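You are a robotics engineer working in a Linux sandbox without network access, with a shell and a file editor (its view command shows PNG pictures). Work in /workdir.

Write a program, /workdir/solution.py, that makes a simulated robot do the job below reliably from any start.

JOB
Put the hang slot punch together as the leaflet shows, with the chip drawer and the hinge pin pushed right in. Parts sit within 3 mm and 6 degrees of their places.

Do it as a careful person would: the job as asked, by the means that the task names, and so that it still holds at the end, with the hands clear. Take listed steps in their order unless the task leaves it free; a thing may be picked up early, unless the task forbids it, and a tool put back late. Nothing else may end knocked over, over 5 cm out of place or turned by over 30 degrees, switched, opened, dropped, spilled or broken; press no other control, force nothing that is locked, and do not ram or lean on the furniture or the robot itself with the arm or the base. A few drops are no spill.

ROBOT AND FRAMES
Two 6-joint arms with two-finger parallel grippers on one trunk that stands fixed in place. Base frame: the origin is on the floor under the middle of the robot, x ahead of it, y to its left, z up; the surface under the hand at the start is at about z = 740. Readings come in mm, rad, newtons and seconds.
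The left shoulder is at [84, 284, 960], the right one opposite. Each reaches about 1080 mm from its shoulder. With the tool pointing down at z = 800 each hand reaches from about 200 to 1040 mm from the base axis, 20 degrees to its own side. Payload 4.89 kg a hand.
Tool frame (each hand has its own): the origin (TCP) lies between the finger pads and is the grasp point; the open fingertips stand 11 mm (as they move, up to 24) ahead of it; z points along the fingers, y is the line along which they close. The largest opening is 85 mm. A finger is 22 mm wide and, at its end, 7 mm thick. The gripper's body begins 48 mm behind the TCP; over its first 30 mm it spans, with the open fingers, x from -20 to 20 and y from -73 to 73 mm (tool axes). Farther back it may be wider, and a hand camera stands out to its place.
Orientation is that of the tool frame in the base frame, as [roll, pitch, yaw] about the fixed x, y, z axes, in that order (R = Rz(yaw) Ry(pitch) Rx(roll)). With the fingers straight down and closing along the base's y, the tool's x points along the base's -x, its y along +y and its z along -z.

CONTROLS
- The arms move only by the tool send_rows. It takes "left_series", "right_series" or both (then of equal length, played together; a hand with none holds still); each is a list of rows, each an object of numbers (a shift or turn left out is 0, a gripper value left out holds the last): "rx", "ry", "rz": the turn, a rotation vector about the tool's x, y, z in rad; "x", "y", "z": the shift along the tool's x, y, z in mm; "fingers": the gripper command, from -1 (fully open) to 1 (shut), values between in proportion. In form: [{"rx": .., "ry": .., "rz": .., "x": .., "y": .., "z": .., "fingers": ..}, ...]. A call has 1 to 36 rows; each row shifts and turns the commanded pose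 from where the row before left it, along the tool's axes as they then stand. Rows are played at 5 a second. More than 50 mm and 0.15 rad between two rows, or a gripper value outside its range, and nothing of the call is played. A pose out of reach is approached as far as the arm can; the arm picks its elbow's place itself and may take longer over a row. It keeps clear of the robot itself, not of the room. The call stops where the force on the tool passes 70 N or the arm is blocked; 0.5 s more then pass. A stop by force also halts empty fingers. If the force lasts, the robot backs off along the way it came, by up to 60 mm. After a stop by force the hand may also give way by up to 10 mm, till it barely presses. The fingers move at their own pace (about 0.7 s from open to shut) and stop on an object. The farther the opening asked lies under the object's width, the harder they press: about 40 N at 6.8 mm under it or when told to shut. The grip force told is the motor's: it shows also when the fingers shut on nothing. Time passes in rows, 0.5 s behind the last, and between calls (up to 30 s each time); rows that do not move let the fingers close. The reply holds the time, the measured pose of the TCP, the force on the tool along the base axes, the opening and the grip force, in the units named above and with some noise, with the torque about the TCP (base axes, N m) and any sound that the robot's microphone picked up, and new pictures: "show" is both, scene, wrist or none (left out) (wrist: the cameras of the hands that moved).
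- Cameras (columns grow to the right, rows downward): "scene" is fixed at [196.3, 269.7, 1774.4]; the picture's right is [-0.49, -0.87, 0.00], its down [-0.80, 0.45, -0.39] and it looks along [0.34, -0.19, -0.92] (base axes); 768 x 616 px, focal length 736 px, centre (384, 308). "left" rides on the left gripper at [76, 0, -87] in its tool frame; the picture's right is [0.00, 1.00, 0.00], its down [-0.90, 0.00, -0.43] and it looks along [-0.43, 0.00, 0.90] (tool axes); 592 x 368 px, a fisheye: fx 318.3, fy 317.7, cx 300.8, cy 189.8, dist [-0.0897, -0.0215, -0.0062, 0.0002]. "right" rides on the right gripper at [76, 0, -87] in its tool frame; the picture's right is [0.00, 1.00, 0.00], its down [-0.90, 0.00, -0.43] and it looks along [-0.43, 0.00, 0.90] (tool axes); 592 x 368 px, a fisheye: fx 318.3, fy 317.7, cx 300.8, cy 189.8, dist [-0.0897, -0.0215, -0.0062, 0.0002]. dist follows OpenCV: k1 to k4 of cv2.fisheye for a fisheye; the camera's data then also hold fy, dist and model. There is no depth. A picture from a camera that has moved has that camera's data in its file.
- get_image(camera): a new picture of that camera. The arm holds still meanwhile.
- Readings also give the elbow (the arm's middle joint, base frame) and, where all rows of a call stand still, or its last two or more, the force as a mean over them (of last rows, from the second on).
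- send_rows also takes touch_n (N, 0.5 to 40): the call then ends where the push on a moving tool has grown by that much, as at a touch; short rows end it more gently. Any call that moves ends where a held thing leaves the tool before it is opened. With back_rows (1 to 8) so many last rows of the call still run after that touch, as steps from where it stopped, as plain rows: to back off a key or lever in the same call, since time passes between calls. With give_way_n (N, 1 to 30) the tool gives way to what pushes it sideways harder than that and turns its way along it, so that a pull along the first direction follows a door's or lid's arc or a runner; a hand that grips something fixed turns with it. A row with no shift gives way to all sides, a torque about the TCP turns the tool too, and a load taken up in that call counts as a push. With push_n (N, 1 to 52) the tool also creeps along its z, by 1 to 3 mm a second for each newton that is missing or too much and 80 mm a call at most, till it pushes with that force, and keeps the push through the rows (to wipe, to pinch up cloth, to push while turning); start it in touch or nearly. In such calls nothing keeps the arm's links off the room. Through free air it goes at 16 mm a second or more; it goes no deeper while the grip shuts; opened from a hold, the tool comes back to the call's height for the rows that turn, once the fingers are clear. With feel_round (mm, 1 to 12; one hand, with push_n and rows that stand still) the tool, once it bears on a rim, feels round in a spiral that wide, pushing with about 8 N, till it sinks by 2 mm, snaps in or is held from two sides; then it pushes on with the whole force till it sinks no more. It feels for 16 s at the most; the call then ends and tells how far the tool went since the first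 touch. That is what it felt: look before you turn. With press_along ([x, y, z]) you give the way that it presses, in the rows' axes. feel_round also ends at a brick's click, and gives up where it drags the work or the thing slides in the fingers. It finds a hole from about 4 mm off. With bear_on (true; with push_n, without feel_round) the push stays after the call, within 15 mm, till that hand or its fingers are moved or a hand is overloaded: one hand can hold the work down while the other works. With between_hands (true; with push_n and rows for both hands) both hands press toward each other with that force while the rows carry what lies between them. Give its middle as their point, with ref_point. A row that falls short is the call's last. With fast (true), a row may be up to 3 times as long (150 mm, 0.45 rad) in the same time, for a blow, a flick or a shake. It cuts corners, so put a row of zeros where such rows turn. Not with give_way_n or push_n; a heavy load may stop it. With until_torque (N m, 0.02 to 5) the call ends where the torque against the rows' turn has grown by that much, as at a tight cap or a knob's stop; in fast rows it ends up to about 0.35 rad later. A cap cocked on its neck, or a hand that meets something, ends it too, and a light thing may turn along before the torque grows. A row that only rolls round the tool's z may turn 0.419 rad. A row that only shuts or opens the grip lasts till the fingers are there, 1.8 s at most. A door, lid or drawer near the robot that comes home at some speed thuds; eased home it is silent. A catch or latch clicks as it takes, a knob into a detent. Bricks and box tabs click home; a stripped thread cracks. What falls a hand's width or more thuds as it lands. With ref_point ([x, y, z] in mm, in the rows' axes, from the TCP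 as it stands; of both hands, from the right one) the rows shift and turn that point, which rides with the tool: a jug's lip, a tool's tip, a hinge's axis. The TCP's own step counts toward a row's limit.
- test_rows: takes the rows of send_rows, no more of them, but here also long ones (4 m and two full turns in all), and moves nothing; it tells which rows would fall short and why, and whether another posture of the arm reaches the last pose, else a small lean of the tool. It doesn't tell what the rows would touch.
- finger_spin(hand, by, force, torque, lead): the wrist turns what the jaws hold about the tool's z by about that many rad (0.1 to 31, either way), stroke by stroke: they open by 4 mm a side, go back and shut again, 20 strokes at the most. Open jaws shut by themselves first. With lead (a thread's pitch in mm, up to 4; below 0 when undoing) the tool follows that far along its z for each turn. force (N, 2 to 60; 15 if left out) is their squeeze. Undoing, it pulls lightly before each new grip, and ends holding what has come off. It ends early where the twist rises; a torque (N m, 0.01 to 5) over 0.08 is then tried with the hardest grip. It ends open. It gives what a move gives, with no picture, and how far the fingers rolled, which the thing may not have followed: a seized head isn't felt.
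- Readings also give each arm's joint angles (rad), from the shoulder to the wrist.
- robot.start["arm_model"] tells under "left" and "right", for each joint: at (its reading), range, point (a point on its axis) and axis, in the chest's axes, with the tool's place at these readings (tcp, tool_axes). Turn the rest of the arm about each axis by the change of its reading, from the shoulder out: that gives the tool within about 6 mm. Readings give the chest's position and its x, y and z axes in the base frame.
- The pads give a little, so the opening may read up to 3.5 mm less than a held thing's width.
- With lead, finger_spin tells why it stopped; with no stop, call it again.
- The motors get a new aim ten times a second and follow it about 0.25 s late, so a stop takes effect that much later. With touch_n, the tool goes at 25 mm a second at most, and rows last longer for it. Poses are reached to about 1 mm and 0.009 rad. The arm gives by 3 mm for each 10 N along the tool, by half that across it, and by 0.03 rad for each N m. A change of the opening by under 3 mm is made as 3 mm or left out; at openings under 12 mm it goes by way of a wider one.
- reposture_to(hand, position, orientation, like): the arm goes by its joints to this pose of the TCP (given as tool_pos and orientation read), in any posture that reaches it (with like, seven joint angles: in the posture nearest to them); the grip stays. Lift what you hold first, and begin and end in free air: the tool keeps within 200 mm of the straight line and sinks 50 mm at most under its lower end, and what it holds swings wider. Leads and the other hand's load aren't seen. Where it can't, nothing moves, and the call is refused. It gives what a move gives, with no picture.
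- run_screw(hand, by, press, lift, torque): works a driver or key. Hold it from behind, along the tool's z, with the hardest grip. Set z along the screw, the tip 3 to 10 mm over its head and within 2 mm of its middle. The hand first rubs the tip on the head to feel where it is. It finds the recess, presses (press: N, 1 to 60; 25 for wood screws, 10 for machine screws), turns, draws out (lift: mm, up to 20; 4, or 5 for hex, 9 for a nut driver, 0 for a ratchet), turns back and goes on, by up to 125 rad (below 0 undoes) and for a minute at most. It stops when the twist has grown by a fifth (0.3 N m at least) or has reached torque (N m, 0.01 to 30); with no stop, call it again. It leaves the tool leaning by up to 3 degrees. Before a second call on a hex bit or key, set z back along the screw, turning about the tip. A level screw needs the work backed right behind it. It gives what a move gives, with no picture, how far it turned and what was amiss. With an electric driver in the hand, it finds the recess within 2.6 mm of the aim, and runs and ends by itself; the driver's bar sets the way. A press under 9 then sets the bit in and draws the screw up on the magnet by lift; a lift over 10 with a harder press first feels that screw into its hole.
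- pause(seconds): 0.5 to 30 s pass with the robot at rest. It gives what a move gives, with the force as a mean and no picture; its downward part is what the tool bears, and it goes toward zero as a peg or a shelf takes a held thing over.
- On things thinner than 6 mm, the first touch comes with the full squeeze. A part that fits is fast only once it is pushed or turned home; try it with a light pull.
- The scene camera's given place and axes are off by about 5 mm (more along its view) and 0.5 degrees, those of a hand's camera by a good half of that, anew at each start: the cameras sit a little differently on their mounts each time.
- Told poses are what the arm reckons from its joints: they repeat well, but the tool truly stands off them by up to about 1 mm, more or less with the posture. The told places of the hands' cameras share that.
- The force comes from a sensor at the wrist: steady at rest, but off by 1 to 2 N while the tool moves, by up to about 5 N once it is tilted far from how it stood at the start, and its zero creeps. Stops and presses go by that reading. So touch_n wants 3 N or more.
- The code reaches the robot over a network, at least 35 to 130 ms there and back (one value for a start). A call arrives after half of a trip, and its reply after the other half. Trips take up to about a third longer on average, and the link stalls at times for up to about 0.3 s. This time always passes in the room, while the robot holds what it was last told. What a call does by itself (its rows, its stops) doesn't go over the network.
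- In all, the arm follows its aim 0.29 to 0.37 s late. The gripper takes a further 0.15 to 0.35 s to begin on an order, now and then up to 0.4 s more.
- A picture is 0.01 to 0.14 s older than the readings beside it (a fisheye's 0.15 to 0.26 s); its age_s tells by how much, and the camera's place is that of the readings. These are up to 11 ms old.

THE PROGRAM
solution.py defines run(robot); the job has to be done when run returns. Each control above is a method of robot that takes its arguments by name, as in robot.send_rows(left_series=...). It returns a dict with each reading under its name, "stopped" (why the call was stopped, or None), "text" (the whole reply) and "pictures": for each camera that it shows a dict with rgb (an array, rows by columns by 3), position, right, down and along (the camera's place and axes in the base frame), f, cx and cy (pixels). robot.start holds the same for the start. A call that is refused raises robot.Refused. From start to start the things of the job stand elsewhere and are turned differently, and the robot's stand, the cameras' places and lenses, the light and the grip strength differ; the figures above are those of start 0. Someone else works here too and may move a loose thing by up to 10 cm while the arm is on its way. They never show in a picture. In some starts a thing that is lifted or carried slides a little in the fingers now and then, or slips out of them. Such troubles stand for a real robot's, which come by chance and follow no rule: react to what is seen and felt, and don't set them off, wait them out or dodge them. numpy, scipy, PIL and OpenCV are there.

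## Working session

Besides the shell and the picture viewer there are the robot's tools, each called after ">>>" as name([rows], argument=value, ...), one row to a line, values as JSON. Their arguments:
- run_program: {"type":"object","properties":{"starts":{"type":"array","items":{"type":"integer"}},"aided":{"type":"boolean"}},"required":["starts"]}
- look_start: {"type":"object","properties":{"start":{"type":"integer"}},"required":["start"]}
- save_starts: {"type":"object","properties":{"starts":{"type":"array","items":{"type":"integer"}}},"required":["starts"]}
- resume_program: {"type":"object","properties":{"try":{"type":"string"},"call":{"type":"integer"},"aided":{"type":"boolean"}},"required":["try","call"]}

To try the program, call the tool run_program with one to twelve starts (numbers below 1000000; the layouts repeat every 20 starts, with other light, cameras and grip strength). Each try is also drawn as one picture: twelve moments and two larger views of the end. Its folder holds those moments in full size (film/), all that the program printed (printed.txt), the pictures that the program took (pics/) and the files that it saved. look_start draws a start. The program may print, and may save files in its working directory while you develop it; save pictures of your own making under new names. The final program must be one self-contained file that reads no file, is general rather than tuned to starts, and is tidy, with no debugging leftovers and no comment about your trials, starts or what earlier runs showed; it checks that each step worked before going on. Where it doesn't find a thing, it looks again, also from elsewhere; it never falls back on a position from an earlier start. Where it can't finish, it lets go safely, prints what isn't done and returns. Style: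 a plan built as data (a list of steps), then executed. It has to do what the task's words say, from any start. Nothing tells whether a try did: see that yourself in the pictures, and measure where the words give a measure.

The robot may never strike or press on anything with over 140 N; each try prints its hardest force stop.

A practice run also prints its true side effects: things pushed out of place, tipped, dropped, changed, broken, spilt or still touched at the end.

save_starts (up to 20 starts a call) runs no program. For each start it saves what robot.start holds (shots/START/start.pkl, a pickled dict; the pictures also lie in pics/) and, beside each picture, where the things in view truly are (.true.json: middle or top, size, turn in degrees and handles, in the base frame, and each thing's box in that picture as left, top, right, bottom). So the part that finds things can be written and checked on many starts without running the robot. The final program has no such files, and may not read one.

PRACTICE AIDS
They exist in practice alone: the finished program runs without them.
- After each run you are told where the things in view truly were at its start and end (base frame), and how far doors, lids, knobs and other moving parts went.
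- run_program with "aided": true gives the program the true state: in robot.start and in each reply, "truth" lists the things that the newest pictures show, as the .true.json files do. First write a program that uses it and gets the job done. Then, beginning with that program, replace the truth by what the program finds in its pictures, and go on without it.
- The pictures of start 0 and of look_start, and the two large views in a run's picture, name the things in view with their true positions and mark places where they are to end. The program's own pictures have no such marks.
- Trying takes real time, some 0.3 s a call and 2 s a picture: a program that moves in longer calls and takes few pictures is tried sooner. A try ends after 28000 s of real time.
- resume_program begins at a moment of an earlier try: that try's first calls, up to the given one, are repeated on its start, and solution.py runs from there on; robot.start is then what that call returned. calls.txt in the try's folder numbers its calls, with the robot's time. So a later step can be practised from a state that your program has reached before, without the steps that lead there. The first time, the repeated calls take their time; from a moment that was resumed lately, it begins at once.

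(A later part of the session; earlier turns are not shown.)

```bash
cd /workdir && wc -l src/*.py dev/*.py && cat src/p1_geometry.py src/p2_shapes.py
```

```text
    80 src/p1_geometry.py
   252 src/p2_shapes.py
   180 src/p3_vision.py
   157 src/p4_arm.py
    72 src/p5_parts.py
   306 src/p7_job.py
    71 dev/base0.py
     6 dev/build.py
    73 dev/bundle.py
     7 dev/crop.py
   106 dev/fit0.py
    51 dev/geom.py
    14 dev/gridcal.py
    53 dev/hook.py
    10 dev/m1.py
    11 dev/m2.py
    25 dev/m3.py
     8 dev/m4.py
    10 dev/m5.py
    22 dev/m6.py
    13 dev/mont.py
    25 dev/orth.py
   113 dev/shapes0.py
    47 dev/show.py
  1047 dev/sol.py
  2759 total
"""Assembles the hang slot punch in the leaflet's order.

Every part has an edge model. Colour says roughly where a part lies, and fitting its edges in the
hand cameras' pictures says exactly where. A held part is measured against the body just before it
goes in, goes in under a force guard, and is looked at again once the fingers have let go.
Lengths are in mm, angles in degrees unless a name says otherwise, poses are 4x4 matrices.
"""
import itertools
import math
from dataclasses import dataclass
from functools import lru_cache

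import cv2
import numpy as np
from scipy.spatial import ConvexHull
from scipy.spatial.transform import Rotation

# ---------------------------------------------------------------------------------- geometry

X, Y, Z = np.eye(3)
norm = np.linalg.norm


def pose(R=None, p=(0, 0, 0)):
    T = np.eye(4)
    if R is not None:
        T[:3, :3] = R
    T[:3, 3] = p
    return T


def shift(p):
    return pose(None, p)


def turn(axis, degrees):
    return pose(cv2.Rodrigues(np.asarray(axis, float) * math.radians(degrees))[0])


def inv(T):
    return pose(T[:3, :3].T, -T[:3, :3].T @ T[:3, 3])


def apply(T, points):
    return np.asarray(points, float) @ T[:3, :3].T + T[:3, 3]


def from_twist(v):
    return pose(cv2.Rodrigues(np.array(v[3:], float))[0], v[:3])


def to_twist(T):
    return np.r_[T[:3, 3], Rotation.from_matrix(T[:3, :3]).as_rotvec()]


def angle(a, b):
    return math.degrees(math.atan2(norm(np.cross(a, b)), np.dot(a, b)))


def swing(a, b):
    """The least turn that takes direction a to direction b."""
    axis = np.cross(a, b)
    if norm(axis) < 1e-9:
        axis = np.cross(a, (0.36, 0.48, 0.8))
    return turn(axis / norm(axis), angle(a, b))


def heading(T):
    return math.degrees(math.atan2(T[1, 0], T[0, 0]))


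def placed(R, point, at):
    """The pose with the turn of R that brings its own `point` to `at`."""
    return pose(R[:3, :3], np.asarray(at, float) - R[:3, :3] @ np.asarray(point, float))


class Trouble(Exception):
    """A step did not work out; it may be tried again."""


# ------------------------------------------------------------------------------------ shapes

class Shape:
    """Sample points on a thing's edges, and the convex solids that it is made of."""

    def __init__(self, gap=2.0):
        self.gap, self.samples, self.solids = gap, [], []

    def line(self, a, b, r0=0.0, r1=None):
        """A straight edge; with radii, the two outlines of a round rod along it."""
        a, b = np.array(a, float), np.array(b, float)
        n = max(1, round(norm(b - a) / self.gap))
        for s in (np.arange(n) + 0.5) / n:
            r = r0 if r1 is None else r0 + s * (r1 - r0)
            self.samples += [np.r_[a + s * (b - a), (b - a) / norm(b - a), k] for k in {r, -r}]

    def path(self, points, closed=True):
        for a, b in zip(points, list(points[1:]) + ([points[0]] if closed else [])):
            self.line(a, b)

    def arc(self, centre, u, v, r, start=0, end=360, n=14):
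        for a in np.radians(start + (end - start) * (np.arange(n) + 0.5) / n):
            c, s = math.cos(a), math.sin(a)
            self.samples.append(np.r_[centre + r * (c * u + s * v), c * v - s * u, 0])

    def solid(self, points):
        self.solids.append(np.array(points, float))

    def block(self, xs, ys, zs):
        self.solid(list(itertools.product(xs, ys, zs)))

    def drum(self, a, b, u, v, r):
        self.solid([c + r * (math.cos(t) * u + math.sin(t) * v) for c in (a, b) for t in np.arange(10) * math.pi / 5])

    def prism(self, outline, ys):
        """The edges of an (x, z) outline drawn out along y."""
        for y in ys:
            self.path([(x, y, z) for x, z in outline])
        for x, z in outline:
            self.line((x, ys[0], z), (x, ys[1], z))

    def box(self, xs, ys, zs):
        self.prism([(xs[0], zs[0]), (xs[1], zs[0]), (xs[1], zs[1]), (xs[0], zs[1])], ys)
        self.block(xs, ys, zs)

    def done(self):
        samples = np.array(self.samples).reshape(-1, 7)
        self.points, self.tangents, self.radii = samples[:, :3], samples[:, 3:6], samples[:, 6]
        self.planes = [np.unique(np.round(ConvexHull(s).equations, 5), axis=0) for s in self.solids]
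        self.corners = np.vstack(self.solids)
        self.centre = (self.corners.min(0) + self.corners.max(0)) / 2
        self.radius = norm(self.corners - self.centre, axis=1).max()
        return self

    def seen_from(self, eye):
        side = np.cross(self.tangents, self.points - eye)
        return self.points + side * (self.radii / (norm(side, axis=1) + 1e-9))[:, None]

    def hides(self, points, eye, shrink=0.25):
        """Which points have a solid between them and the eye."""
        hidden = np.zeros(len(points), bool)
        for planes in self.planes:
            rate = (eye - points) @ planes[:, :3].T
            cross = -(points @ planes[:, :3].T + planes[:, 3] + shrink) / np.where(abs(rate) < 1e-9, 1e-9, rate)
            enter, leave = np.where(rate < 0, cross, 0).max(1), np.where(rate >= 0, cross, 1).min(1)
            hidden |= np.maximum(enter, 0) < np.minimum(leave, 1)
        return hidden

    def distance(self, points):
        """At least how far the nearest of the points is from the solids; below 0 inside."""
        return min((points @ planes[:, :3].T + planes[:, 3]).max(1).min() for planes in self.planes)


POST_X, POST_Y, POST_TOP = 3.0, 17.0, 57.0
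BODY_SIDE = 38.0


def body_shape():
    """Origin under the middle of the base; the tower is at +x, the drawer's tunnel at -y."""
    s, top, side = Shape(), 19.6, BODY_SIDE
    s.line((-59, -28.7, top), (-59, 28.7, top))
    s.line((33.2, -side, top), (33.2, side, top))
    s.path([(-26, -15.7, top), (-9.1, -15.7, top), (-9.1, 15.7, top), (-26, 15.7, top)])
    s.path([(-39.3, -side, 15.4), (-0.9, -side, 15.4), (-0.9, -side, 1.5)], closed=False)
    s.line((-39.3, -side, 1.5), (-39.3, -side, 15.4))
    s.solid([(x, k * y, z) for x, y in ((-59, 28.7), (-56.3, 35.3), (-49.7, side), (59, side))
             for k in (-1, 1) for z in (0, top)])
    for x, z in ((33.2, 52.5), (36.3, 52.5), (53.6, 52.5), (59, 52.5)):
        s.line((x, -28.8, z), (x, 28.8, z))
    for xs, z in (((33.2, 59), 50), ((33.2, 36.3), 52.5), ((53.6, 59), 52.5)):
        s.block(xs, (-28.8, 28.8), (top, z))
    cheek = [(33.2, top), (33.2, 64.6), (34.7, 68.2), (38.3, 69.7), (53.9, 69.7), (57.5, 68.2), (59, 64.6), (59, top)]
    for k in (-1, 1):
        s.line((-49.7, k * side, top), (33.2, k * side, top))
        s.arc((-49.7, k * 28.7, top), -X, k * Y, 9.3, 0, 90, 6)
        for y, foot in ((k * 28.8, 52.5), (k * side, top)):
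            s.path([(x, y, max(z, foot)) for x, z in cheek], closed=False)
            s.arc((45, y, 60), X, Z, 3.35)
        s.solid([(x, k * y, z) for x, z in cheek for y in (28.8, side)])
        foot = np.array([POST_X, k * POST_Y, 0])
        s.line(foot + top * Z, foot + 50 * Z, 2.5)
        s.drum(foot + top * Z, foot + POST_TOP * Z, X, Y, 2.4)
    return s.done()


def plate_shape(front, height, step=None):
    """Die plate or guide block. Origin on the underside between the two post holes."""
    s, ys = Shape(), (-28.55, 28.55)
    if step:
        s.prism([(front, step), (-14, step), (-14, 0), (14, 0), (14, height), (front, height)], ys)
        s.block((front, 14), ys, (step, height))
        s.block((-14, 14), ys, (0, height))
    else:
        s.box((front, 14), ys, (0, height))
    for z, out in ((height, 0.02), (step or 0, -0.02)):
        s.line((-26, -10.8, z + out), (-26, 10.8, z + out))
        s.arc((-20.3, 0, z + out), X, Y, 5.2, -70, 70, 6)
        for k in (-1, 1):
            s.arc((-23, k * 10.8, z + out), X, k * Y, 3.0, 0, 180, 6)
            s.line((-20, k * 6, z + out), (-20, k * 10.8, z + out))
            s.arc((0, k * POST_Y, height if out > 0 else 0), X, Y, 2.55)
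    return s.done()


def head_shape():
    """Origin on the plate's underside between the two post holes; the punch hangs at -x."""
    s, top, tip = Shape(), 7.8, -23.4
    s.box((-28.2, 20.3), (-28.6, 28.6), (0, top))
    for z in (top, top + 3.5):
        s.arc((-0.8, 0, z), X, Y, 6.8, n=20)
    s.drum((-0.8, 0, top), (-0.8, 0, top + 3.5), X, Y, 6.8)
    for k in (-1, 1):
        for z in (0, top):
            s.arc((0, k * POST_Y, z), X, Y, 2.7)
        s.line((-22.9, k * 10.9, 0), (-22.9, k * 10.9, tip), 2.85)
        s.arc((-22.9, k * 10.9, tip), X, k * Y, 2.85, 0, 180, 6)
    s.line((-25.7, -10.9, tip), (-25.7, 10.9, tip))
    s.solid([(-22.9 + 2.85 * math.cos(a), k * (10.9 + 2.85 * math.sin(a)), z)
             for a in np.arange(5) * math.pi / 4 for k in (-1, 1) for z in (0, tip)])
    return s.done()


def drawer_shape():
    """Origin under the middle of the nose; the handle is at -y."""
    s, rim = Shape(), 11.8
    s.box((-18.5, 18.5), (-67.8, 0), (0.6, rim))
    s.path([(-15.6, -64.9, rim), (15.6, -64.9, rim), (15.6, -2.9, rim), (-15.6, -2.9, rim)])
    s.box((-10.9, 10.9), (-83.2, -68.1), (1.0, 16.4))
    return s.done()


def spring_shape():
    """Origin under the middle; the axis is z."""
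    s = Shape(gap=1.0)
    s.line((0, 0, 0.8), (0, 0, 14.8), 5.8)
    for z in (0.8, 14.8):
        s.arc((0, 0, z), X, Y, 5.8, n=28)
        s.arc((0, 0, z), X, Y, 4.3, n=16)
    s.drum(0.7 * Z, 14.9 * Z, X, Y, 5.8)
    return s.done()


def lever_shape():
    """Origin in the middle of the bore; the lever reaches out to -x."""
    s, ys = Shape(), (-27.7, 27.7)
    back = [(7.6, 8.8), (6.3, 11.8), (3.3, 13.1), (-46.7, 14.8), (-99.1, 11.5), (-99.1, 3)]
    for y in ys:
        s.path([(x, y, z) for x, z in back + [(-7.8, 3), (-7.8, -9.6), (7.6, -9.6)]])
        s.arc((0, y, 0), X, Z, 3.25)
    for x, z in ((-99.1, 11.5), (-99.1, 3), (-7.8, -9.6), (7.6, -9.6)):
        s.line((x, ys[0], z), (x, ys[1], z))
    s.line((3.3, ys[0], 8.8), (3.3, ys[1], 8.8), 4.3)
    s.solid([(x, y, z) for x, z in back + [(7.6, 3)] for y in ys])
    s.block((-7.8, 7.6), ys, (-9.6, 4))
    return s.done()


def pin_shape():
    """Origin in the knob's inner face; the tip is at +y."""
    s = Shape(gap=1.5)
    s.line(0 * Y, 68 * Y, 2.3)
    s.line(68 * Y, 76 * Y, 2.3, 1.6)
    s.arc(76 * Y, X, Z, 1.6, n=8)
    s.line(-14 * Y, 0 * Y, 6.65)
    for y in (-14, 0):
        s.arc(y * Y, X, Z, 6.65, n=24)
    s.drum(-14 * Y, 0 * Y, X, Z, 6.65)
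    s.drum(0 * Y, 68 * Y, X, Z, 2.3)
    s.drum(0 * Y, 76 * Y, X, Z, 1.6)
    return s.done()


MAT_HALF, MAT_THICKNESS = np.array([170.0, 400.0]), 6.0


def mat_shape():
    """The mat with its wooden rests. Origin in the middle of its top."""
    s = Shape(gap=3.0)
    for x in (-3, 60):
        s.box((x - 3, x + 3), (-200, -160), (0, 15))
    for y in (-274, -319):
        s.box((-89, -71), (y - 4, y + 4), (0, 12))
    for x in (-70, -44):
        s.box((x - 3, x + 3), (263, 307), (0, 25))
    s.block((-112, -64), (150, 190), (0, 8))
    s.block((6, 46), (150, 190), (0, 6))
    s.gap = 8.0
    s.path([(*(MAT_HALF * k), 0) for k in ((1, 1), (1, -1), (-1, -1), (-1, 1))])
    return s.done()


def room_shape():
    """Keep-out zones in the mat's frame: mat, table, and the leaflet leaning back behind the mat."""
    s = Shape()
    s.block((-MAT_HALF[0], MAT_HALF[0]), (-MAT_HALF[1], MAT_HALF[1]), (-20, 0))
    s.block((-400, 600), (-900, 900), (-200, -MAT_THICKNESS))
    s.solid([(x, y, z) for x, z in ((190, -6), (275, 270), (500, 270), (500, -6)) for y in (-330, 330)])
    return s.done()


CAMERA_IN_TOOL = pose(np.array([[0, 1, 0], [-0.9023, 0, -0.4311], [-0.4311, 0, 0.9023]]).T, (76, 0, -87))
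FINGER_HALF_WIDTH = 11.0
FINGER_PROFILE = ((0, 7.0, 11), (18, 8.5, 11), (36, 15, 11), (46, 24, 14), (60, 31, 20))


def fingertip(opening):
    """How far the fingertips stand ahead of the TCP."""
    return math.sqrt(57.2 ** 2 - (opening / 2 - 5.5) ** 2) - 33.0


@lru_cache(None)
def gripper_shape(opening):
    """Fingers, body, camera and wrist in the tool frame; `skin` holds points on their surface."""
    s, tip, skin = Shape(), fingertip(opening), []
    ups, thicks, halves = zip(*FINGER_PROFILE)
    for k in (-1, 1):
        for pair in zip(FINGER_PROFILE, FINGER_PROFILE[1:]):
            s.solid([(x, k * (opening / 2 + y), tip - up) for up, thick, half in pair
                     for x in (-half, half) for y in (0, thick)])
        for up in (0, 4, 8, 13, 18, 24, 30, 36, 46, 60):
            thick, half = np.interp(up, ups, thicks), np.interp(up, ups, halves)
            skin += [(x, k * (opening / 2 + y), tip - up) for x in np.linspace(-half, half, 6)
                     for y in (0, thick / 2, thick)]
    span = 45 + opening / 3
    for xs, ys, zs in (((-20, 20), (-span, span), (-78, -48)), ((-38, 38), (-42, 42), (-150, -78)),
                       ((62, 104), (-22, 22), (-118, -76)), ((-58, 58), (-58, 58), (-290, -150))):
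        s.block(xs, ys, zs)
        skin += itertools.product(*(np.linspace(*ends, 4) for ends in (xs, ys, zs)))
    s.skin = np.array(skin)
    return s.done()
```

```bash
cd /workdir && cat src/p3_vision.py src/p4_arm.py
```

```text
# ------------------------------------------------------------------------------------ vision

class Frame:
    """A pose under an optional parent. A fit may adjust it within `slack` (3 mm, 3 rad values)."""

    def __init__(self, T, slack=None, parent=None, shape=None):
        self.T, self.prior, self.slack, self.parent, self.shape = T, T, slack, parent, shape

    @property
    def world(self):
        return self.parent.world @ self.T if self.parent else self.T

    @property
    def centre(self):
        return apply(self.world, self.shape.centre)

    def chain(self):
        return [self] + (self.parent.chain() if self.parent else [])


ARM_SLACK = (0.5, 0.5, 0.5, 0.0015, 0.0015, 0.0015)


class View:
    """One picture with its camera. `mount` corrects the told camera pose, `shake` the arm's."""

    def __init__(self, picture, mount, grippers=()):
        axes = np.array([picture['right'], picture['down'], picture['along']], float).T
        self.told = pose(Rotation.from_matrix(axes).as_matrix(), picture['position'])
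        self.mount, self.shake, self.grippers = mount, Frame(np.eye(4), ARM_SLACK), list(grippers)
        self.focal = np.array([picture['f'], picture.get('fy', picture['f'])])
        self.middle, self.bend = np.array([picture['cx'], picture['cy']]), picture.get('dist')
        self.rgb = np.ascontiguousarray(picture['rgb'], np.uint8)
        self.size = np.array(self.rgb.shape[1::-1])
        self.soft = cv2.GaussianBlur(np.sqrt(self.rgb.astype(np.float32) * 255), (0, 0), 0.6)
        centre = self.soft[60:-60, 120:-120]
        self.grain = max(1.2, float(np.median(norm(centre[:, 2:] - centre[:, :-2], axis=2))) / 2)

    @property
    def world(self):
        return self.told @ self.mount.T @ self.shake.T

    def project(self, points):
        C = apply(inv(self.world), points)
        if self.bend is None:
            return C[..., :2] / np.maximum(C[..., 2:], 1e-3) * self.focal + self.middle
        r = np.hypot(C[..., 0], C[..., 1]) + 1e-9
        theta = np.minimum(np.arctan2(r, C[..., 2]), 1.3)
        bent = theta * np.polyval([*self.bend[::-1], 1], theta * theta)
        return C[..., :2] * (bent / r)[..., None] * self.focal + self.middle

    def inside(self, pixels):
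        ok = (pixels > 4).all(-1) & (pixels < self.size - 5).all(-1)
        return ok if self.bend is None else ok & (norm((pixels - self.middle) / self.focal, axis=-1) < 0.9)

    def sample(self, image, pixels):
        pixels = pixels.astype(np.float32)
        return cv2.remap(image, pixels[..., 0], pixels[..., 1], cv2.INTER_CUBIC, borderMode=cv2.BORDER_REPLICATE)

    def visible(self, shape, T, blockers=()):
        """The edge samples of a shape at pose T that this camera sees: points and tangents in the world."""
        eye = self.world[:3, 3]
        local = shape.seen_from(apply(inv(T), eye))
        keep = ~shape.hides(local, apply(inv(T), eye))
        points, tangents = apply(T, local[keep]), shape.tangents[keep] @ T[:3, :3].T
        rays = (points - eye) / norm(points - eye, axis=1)[:, None]
        keep = self.inside(self.project(points)) & (abs((rays * tangents).sum(1)) < 0.97)
        for other in blockers:
            back = inv(other.world)
            if norm(np.cross(other.centre - eye, rays), axis=1).min(initial=np.inf) < other.shape.radius:
                keep[keep] = ~other.shape.hides(apply(back, points[keep]), apply(back, eye),
                                                -1.0 if other in self.grippers else 0.25)
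        return points[keep], tangents[keep]

    def edges(self, points, tangents, reach):
        """Looks across each sample for an edge: its normal, distance (px) and weight."""
        pixels = self.project(points)
        along = self.project(points + 0.1 * tangents) - pixels
        along /= norm(along, axis=1)[:, None]
        normals = along[:, ::-1] * (-1, 1)
        steps = np.arange(-reach - 1.5, reach + 1.6, 0.5)
        across = pixels[:, None] + steps[:, None] * normals[:, None]
        profile = sum(self.sample(self.soft, across + k * along[:, None]) for k in (-1, 0, 1)) / 3
        slope, steps = norm(profile[:, 4:] - profile[:, :-4], axis=2) / 2, steps[3:-3]
        before, here, after = slope[:, :-2], slope[:, 1:-1], slope[:, 2:]
        peak = (here >= before) & (here > after) & (here > 1.5 * self.grain)
        best = np.arange(len(points)), (peak * np.sqrt(here) * np.exp(-1.4 * (steps / reach) ** 2)).argmax(1)
        a, b, c = before[best], here[best], after[best]
        offset = steps[best[1]] + 0.25 * (a - c) / np.minimum(a - 2 * b + c, -1e-6)
        return normals, offset * peak[best], np.minimum(b / (4 * self.grain + 4), 1) * peak[best]


ROUGH, FINE = (9, 7, 5, 4, 3, 2, 2), (4, 3, 2, 2)


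def fit(things, views, reaches=ROUGH, blockers=()):
    """Adjusts every frame with slack till the things' edges lie on the pictures' edges.

    Leaves in each thing's `score` the share of its visible edges that were found in place."""
    frames = [f for t in things for f in t.chain()] + [f for v in views for f in (v.mount, v.shake)]
    free = {f: 6 * i for i, f in enumerate(dict.fromkeys(f for f in frames if f.slack is not None))}
    firmness = np.concatenate([np.array(f.slack, float) ** -2 for f in free])
    for reach in reaches:
        H = np.diag(firmness)
        pull = -firmness * np.concatenate([to_twist(inv(f.prior) @ f.T) for f in free])
        for thing in things:
            found, seen = 0.0, 0
            for view in views:
                others = [t for t in dict.fromkeys((*things, *blockers, *view.grippers)) if t is not thing]
                points, tangents = view.visible(thing.shape, thing.world, others)
                if not len(points):
                    continue
                normals, offsets, weights = view.edges(points, tangents, reach)
                found, seen = found + (weights * np.exp(-offsets ** 2)).sum(), seen + len(points)
                pixels = view.project(points)
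                gain = np.stack([((view.project(points + 0.01 * e) - pixels) * normals).sum(1) / 0.01
                                 for e in (X, Y, Z)], 1)
                links = [(f, f.world, 1) for f in thing.chain()]
                links += [(view.mount, view.told @ view.mount.T, -1), (view.shake, view.world, -1)]
                J = np.zeros((len(points), len(pull)))
                for frame, T, sign in links:
                    if frame in free:
                        g = sign * gain @ T[:3, :3]
                        J[:, free[frame]:free[frame] + 6] = np.c_[g, np.cross(apply(inv(T), points), g)]
                weights = weights / (1 + (offsets / max(0.6, reach / 3)) ** 2) ** 2
                H += J.T @ (J * weights[:, None])
                pull += J.T @ (weights * offsets)
            thing.score, thing.seen = found / max(seen, 1), seen
        step = np.linalg.solve(H, pull)
        for frame, i in free.items():
            frame.T = frame.T @ from_twist(step[i:i + 6])
    return things[0].score


def ground(centre, half, cell):
    """A level grid of points round `centre`; rows run along y, columns along x."""
    xs, ys = (np.arange(-int(h / cell), int(h / cell) + 1) * cell for h in half)
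    return centre + np.stack([*np.meshgrid(xs, ys), np.zeros((len(ys), len(xs)))], -1)


def edge_field(view, grid):
    """The picture's edges on a level grid, as the cosine and sine of twice their direction."""
    pixels = view.project(grid)
    image = cv2.medianBlur(view.sample(view.soft, pixels), 3)
    gx, gy = (cv2.Sobel(image, cv2.CV_32F, *d) / 8 for d in ((1, 0), (0, 1)))
    field = np.stack([(gx * gx - gy * gy).sum(2), 2 * (gx * gy).sum(2)], -1)
    field *= (view.inside(pixels) / ((gx * gx + gy * gy).sum(2) + (3 * view.grain + 2) ** 2))[..., None]
    return cv2.GaussianBlur(field.astype(np.float32), (0, 0), 1.5)


def propose(shape, stances, views, spot, floor, spread, yaws, keep):
    """The poses near `spot` whose outlines match best, over ways of lying and of being turned."""
    cell = max(0.6, min(shape.radius / 40, 1.4), spread / 45)
    n, guesses = int(spread / cell), []
    centre = np.array([spot[0], spot[1], floor + 12])
    grid = ground(centre, [1.5 * shape.radius + spread + 15] * 2, cell)
    windows = [np.lib.stride_tricks.sliding_window_view(edge_field(v, grid), (2 * n + 1,) * 2, (0, 1)) for v in views]
    for stance, yaw in itertools.product(stances, yaws):
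        T = placed(turn(Z, yaw) @ stance, shape.centre, centre)
        T[2, 3] += floor - apply(T, shape.corners)[:, 2].min()
        total, count = 0, 0
        for view, window in zip(views, windows):
            points, tangents = (a[::2] for a in view.visible(shape, T))
            eye = view.world[:3, 3]
            a, b = ((eye + (p - eye) * ((centre[2] - eye[2]) / (p[:, 2:] - eye[2])))[:, :2]
                    for p in (points, points + tangents))
            twice = 2 * np.arctan2(*(b - a).T[::-1])
            i, j = np.clip(np.round((a - grid[0, 0, :2]) / cell).astype(int) - n, 0, len(window) - 1).T
            total = total - np.tensordot(np.c_[np.cos(twice), np.sin(twice)].astype(np.float32), window[j, i], 2)
            count += len(points)
        if count:
            j, i = np.unravel_index(total.argmax(), total.shape)
            guesses.append((total.max() / count ** 0.75, shift(((i - n) * cell, (j - n) * cell, 0)) @ T))
    best = []
    for _, T in sorted(guesses, key=lambda g: -g[0]):
        if len(best) < keep and all(norm(to_twist(inv(B) @ T) * (0.1, 0.1, 0.1, 3, 3, 3)) > 1.3 for B in best):
            best.append(T)
    return best


# -------------------------------------------------------------------------------------- arms

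DOWN = pose(np.diag([-1.0, 1.0, -1.0]))
WIDEST = 85.0


def lean_and_yaw(T):
    """Splits a tool pose into its lean from straight down (a rotation vector) and its yaw."""
    lean = swing(-Z, T[:3, 2])
    return to_twist(lean)[3:], heading(inv(lean) @ T @ DOWN)


def glide(A, B, pace, extra_yaw=0):
    """Evenly spaced tool poses from A (left out) to B."""
    (lean_a, yaw_a), (lean_b, yaw_b) = lean_and_yaw(A), lean_and_yaw(B)
    yaw = (yaw_b - yaw_a + 180) % 360 - 180 + extra_yaw
    n = max(1, math.ceil(max(norm(B[:3, 3] - A[:3, 3]) / pace,
                             (math.radians(abs(yaw)) + norm(lean_b - lean_a)) / 0.13)))
    return [from_twist(np.r_[A[:3, 3] + s * (B[:3, 3] - A[:3, 3]), lean_a + s * (lean_b - lean_a)])
            @ turn(Z, yaw_a + s * yaw) @ DOWN for s in np.arange(1, n + 1) / n]


class Arm:
    """One arm with its gripper and camera, driven by absolute tool poses."""

    def __init__(self, robot, readings, name):
        self.robot, self.readings, self.name = robot, readings, name
        self.side = 1 if name == 'left' else -1
        model = robot.start['arm_model'][name]
        chest = pose(np.array(readings['chest axes']).T, readings['chest position'])
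        self.moving = [i for i, (low, high) in enumerate(model['range']) if high > low]
        self.zero, self.limits = np.array(model['at'])[self.moving], np.array(model['range'])[self.moving]
        self.pivots = apply(chest, model['point'])[self.moving]
        self.axes = np.array(model['axis'])[self.moving] @ chest[:3, :3].T
        self.home = self.aim = self.tool
        self.mount = Frame(np.eye(4))

    @property
    def tool(self):
        R = Rotation.from_euler('xyz', self.readings[self.name + '_orientation']).as_matrix()
        return pose(R, self.readings[self.name + '_tool_pos'])

    @property
    def opening(self):
        return self.readings[self.name + '_grip_width']

    @property
    def force(self):
        return np.array(self.readings[self.name + '_wrist_force'])

    @property
    def gripper(self):
        return Frame(self.tool, shape=gripper_shape(round(self.opening)))

    def solve(self, T, joints):
        """Joint angles near `joints` that give tool pose T, or None."""
        for _ in range(25):
            M, columns = np.eye(4), []
            for pivot, axis, q in zip(self.pivots, self.axes, joints - self.zero):
                columns.append((apply(M, pivot), M[:3, :3] @ axis))
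                M = M @ placed(turn(axis, math.degrees(q)), pivot, pivot)
            M = M @ self.home
            error = np.r_[(T[:3, 3] - M[:3, 3]) / 300, to_twist(T @ inv(M))[3:]]
            if norm(error) < 0.005:
                return joints
            pivots, axes = np.array(columns).transpose(1, 0, 2)
            J = np.c_[np.cross(axes, M[:3, 3] - pivots) / 300, axes].T
            step = J.T @ np.linalg.solve(J @ J.T + 1e-4 * np.eye(6), error)
            joints = joints + step / max(1, abs(step).max() / 0.5)
        return None

    def within(self, joints, margin):
        return joints is not None and bool(
            ((joints > self.limits[:, 0] + margin) & (joints < self.limits[:, 1] - margin)).all())

    def reaches(self, T):
        """Whether the arm gets to T in its usual posture, with room left in every joint."""
        joints = self.solve(T, self.zero)
        if joints is not None:
            joints = np.r_[joints[:-1], (joints[-1] + math.pi) % math.tau - math.pi]
        return self.within(joints, np.array([0.1, 0.1, 0.2, 0.1, 0.1, 0.12])) and abs(math.sin(joints[4])) > 0.3

    def route(self, targets, pace):
        """Poses through the targets, each time turning the way that the wrist allows."""
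        poses, joints = [self.aim], np.array(self.readings[self.name + '_joint angles'])[self.moving]
        for target in targets:
            for extra_yaw in (0, 360, -360):
                leg, q = glide(poses[-1], target, pace, extra_yaw), joints
                for T in glide(poses[-1], target, 60, extra_yaw):
                    q = self.solve(T, q)
                    if not self.within(q, 0.02):
                        break
                else:
                    poses, joints = poses + leg, q
                    break
            else:
                raise Trouble(f'the {self.name} arm cannot get there')
        return poses

    def send(self, rows, **options):
        try:
            reply = self.robot.send_rows(**{self.name + '_series': rows}, **options)
        except self.robot.Refused as refusal:
            raise Trouble(f'a move was refused: {refusal}') from None
        self.readings.update(reply)
        return reply['stopped']

    def move(self, *targets, pace=40.0, opening=None, **options):
        """Moves through the targets. False if a touch or anything else ended it early."""
        poses = self.route(targets, pace)
        for first in range(0, len(poses) - 1, 36):
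            leg = poses[first:first + 37]
            rows = [dict(zip(('x', 'y', 'z', 'rx', 'ry', 'rz'), to_twist(inv(a) @ b).tolist()))
                    for a, b in zip(leg, leg[1:])]
            if opening is not None:
                rows[0]['fingers'] = 1 - 2 * min(opening, WIDEST) / WIDEST
            stopped = self.send(rows, **options)
            if stopped:
                self.aim = self.nearest_on(leg)
                return False
            self.aim = leg[-1]
        return True

    def nearest_on(self, poses):
        """Where on a path the arm stands, or its own pose if it has left the path."""
        at, best = self.tool[:3, 3], (2.0, self.tool)
        for A, B in zip(poses, poses[1:]):
            step = B[:3, 3] - A[:3, 3]
            s = np.clip((at - A[:3, 3]) @ step / (step @ step + 1e-9), 0, 1)
            T = A @ from_twist(s * to_twist(inv(A) @ B))
            best = min(best, (norm(to_twist(inv(T) @ self.tool) * (1, 1, 1, 60, 60, 60)), T), key=lambda c: c[0])
        return best[1]

    def go(self, *targets, **options):
        """A move through free air, which has to arrive."""
        for _ in range(3):
            if not self.move(*targets, **options):
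                raise Trouble(f'the {self.name} arm was stopped: {self.readings["stopped"]}')
            if norm(to_twist(inv(self.aim) @ self.tool) * (1, 1, 1, 100, 100, 100)) < 3:
                return
            self.aim, targets = self.tool, targets[-1:]
        raise Trouble(f'the {self.name} arm falls short')

    def settle(self, target, point, across):
        """Works the joints' play out, so that `point` (tool frame) is true across the given direction."""
        self.go(target)
        for tolerance in (0.25, 0.3, 0.4, 0.5):
            miss = apply(target, point) - apply(self.tool, point)
            miss -= across * (miss @ across)
            if norm(miss) < tolerance:
                break
            self.move(shift(0.8 * miss) @ self.aim)

    def grip(self, opening):
        self.send([dict(fingers=1 - 2 * min(opening, WIDEST) / WIDEST)])
```

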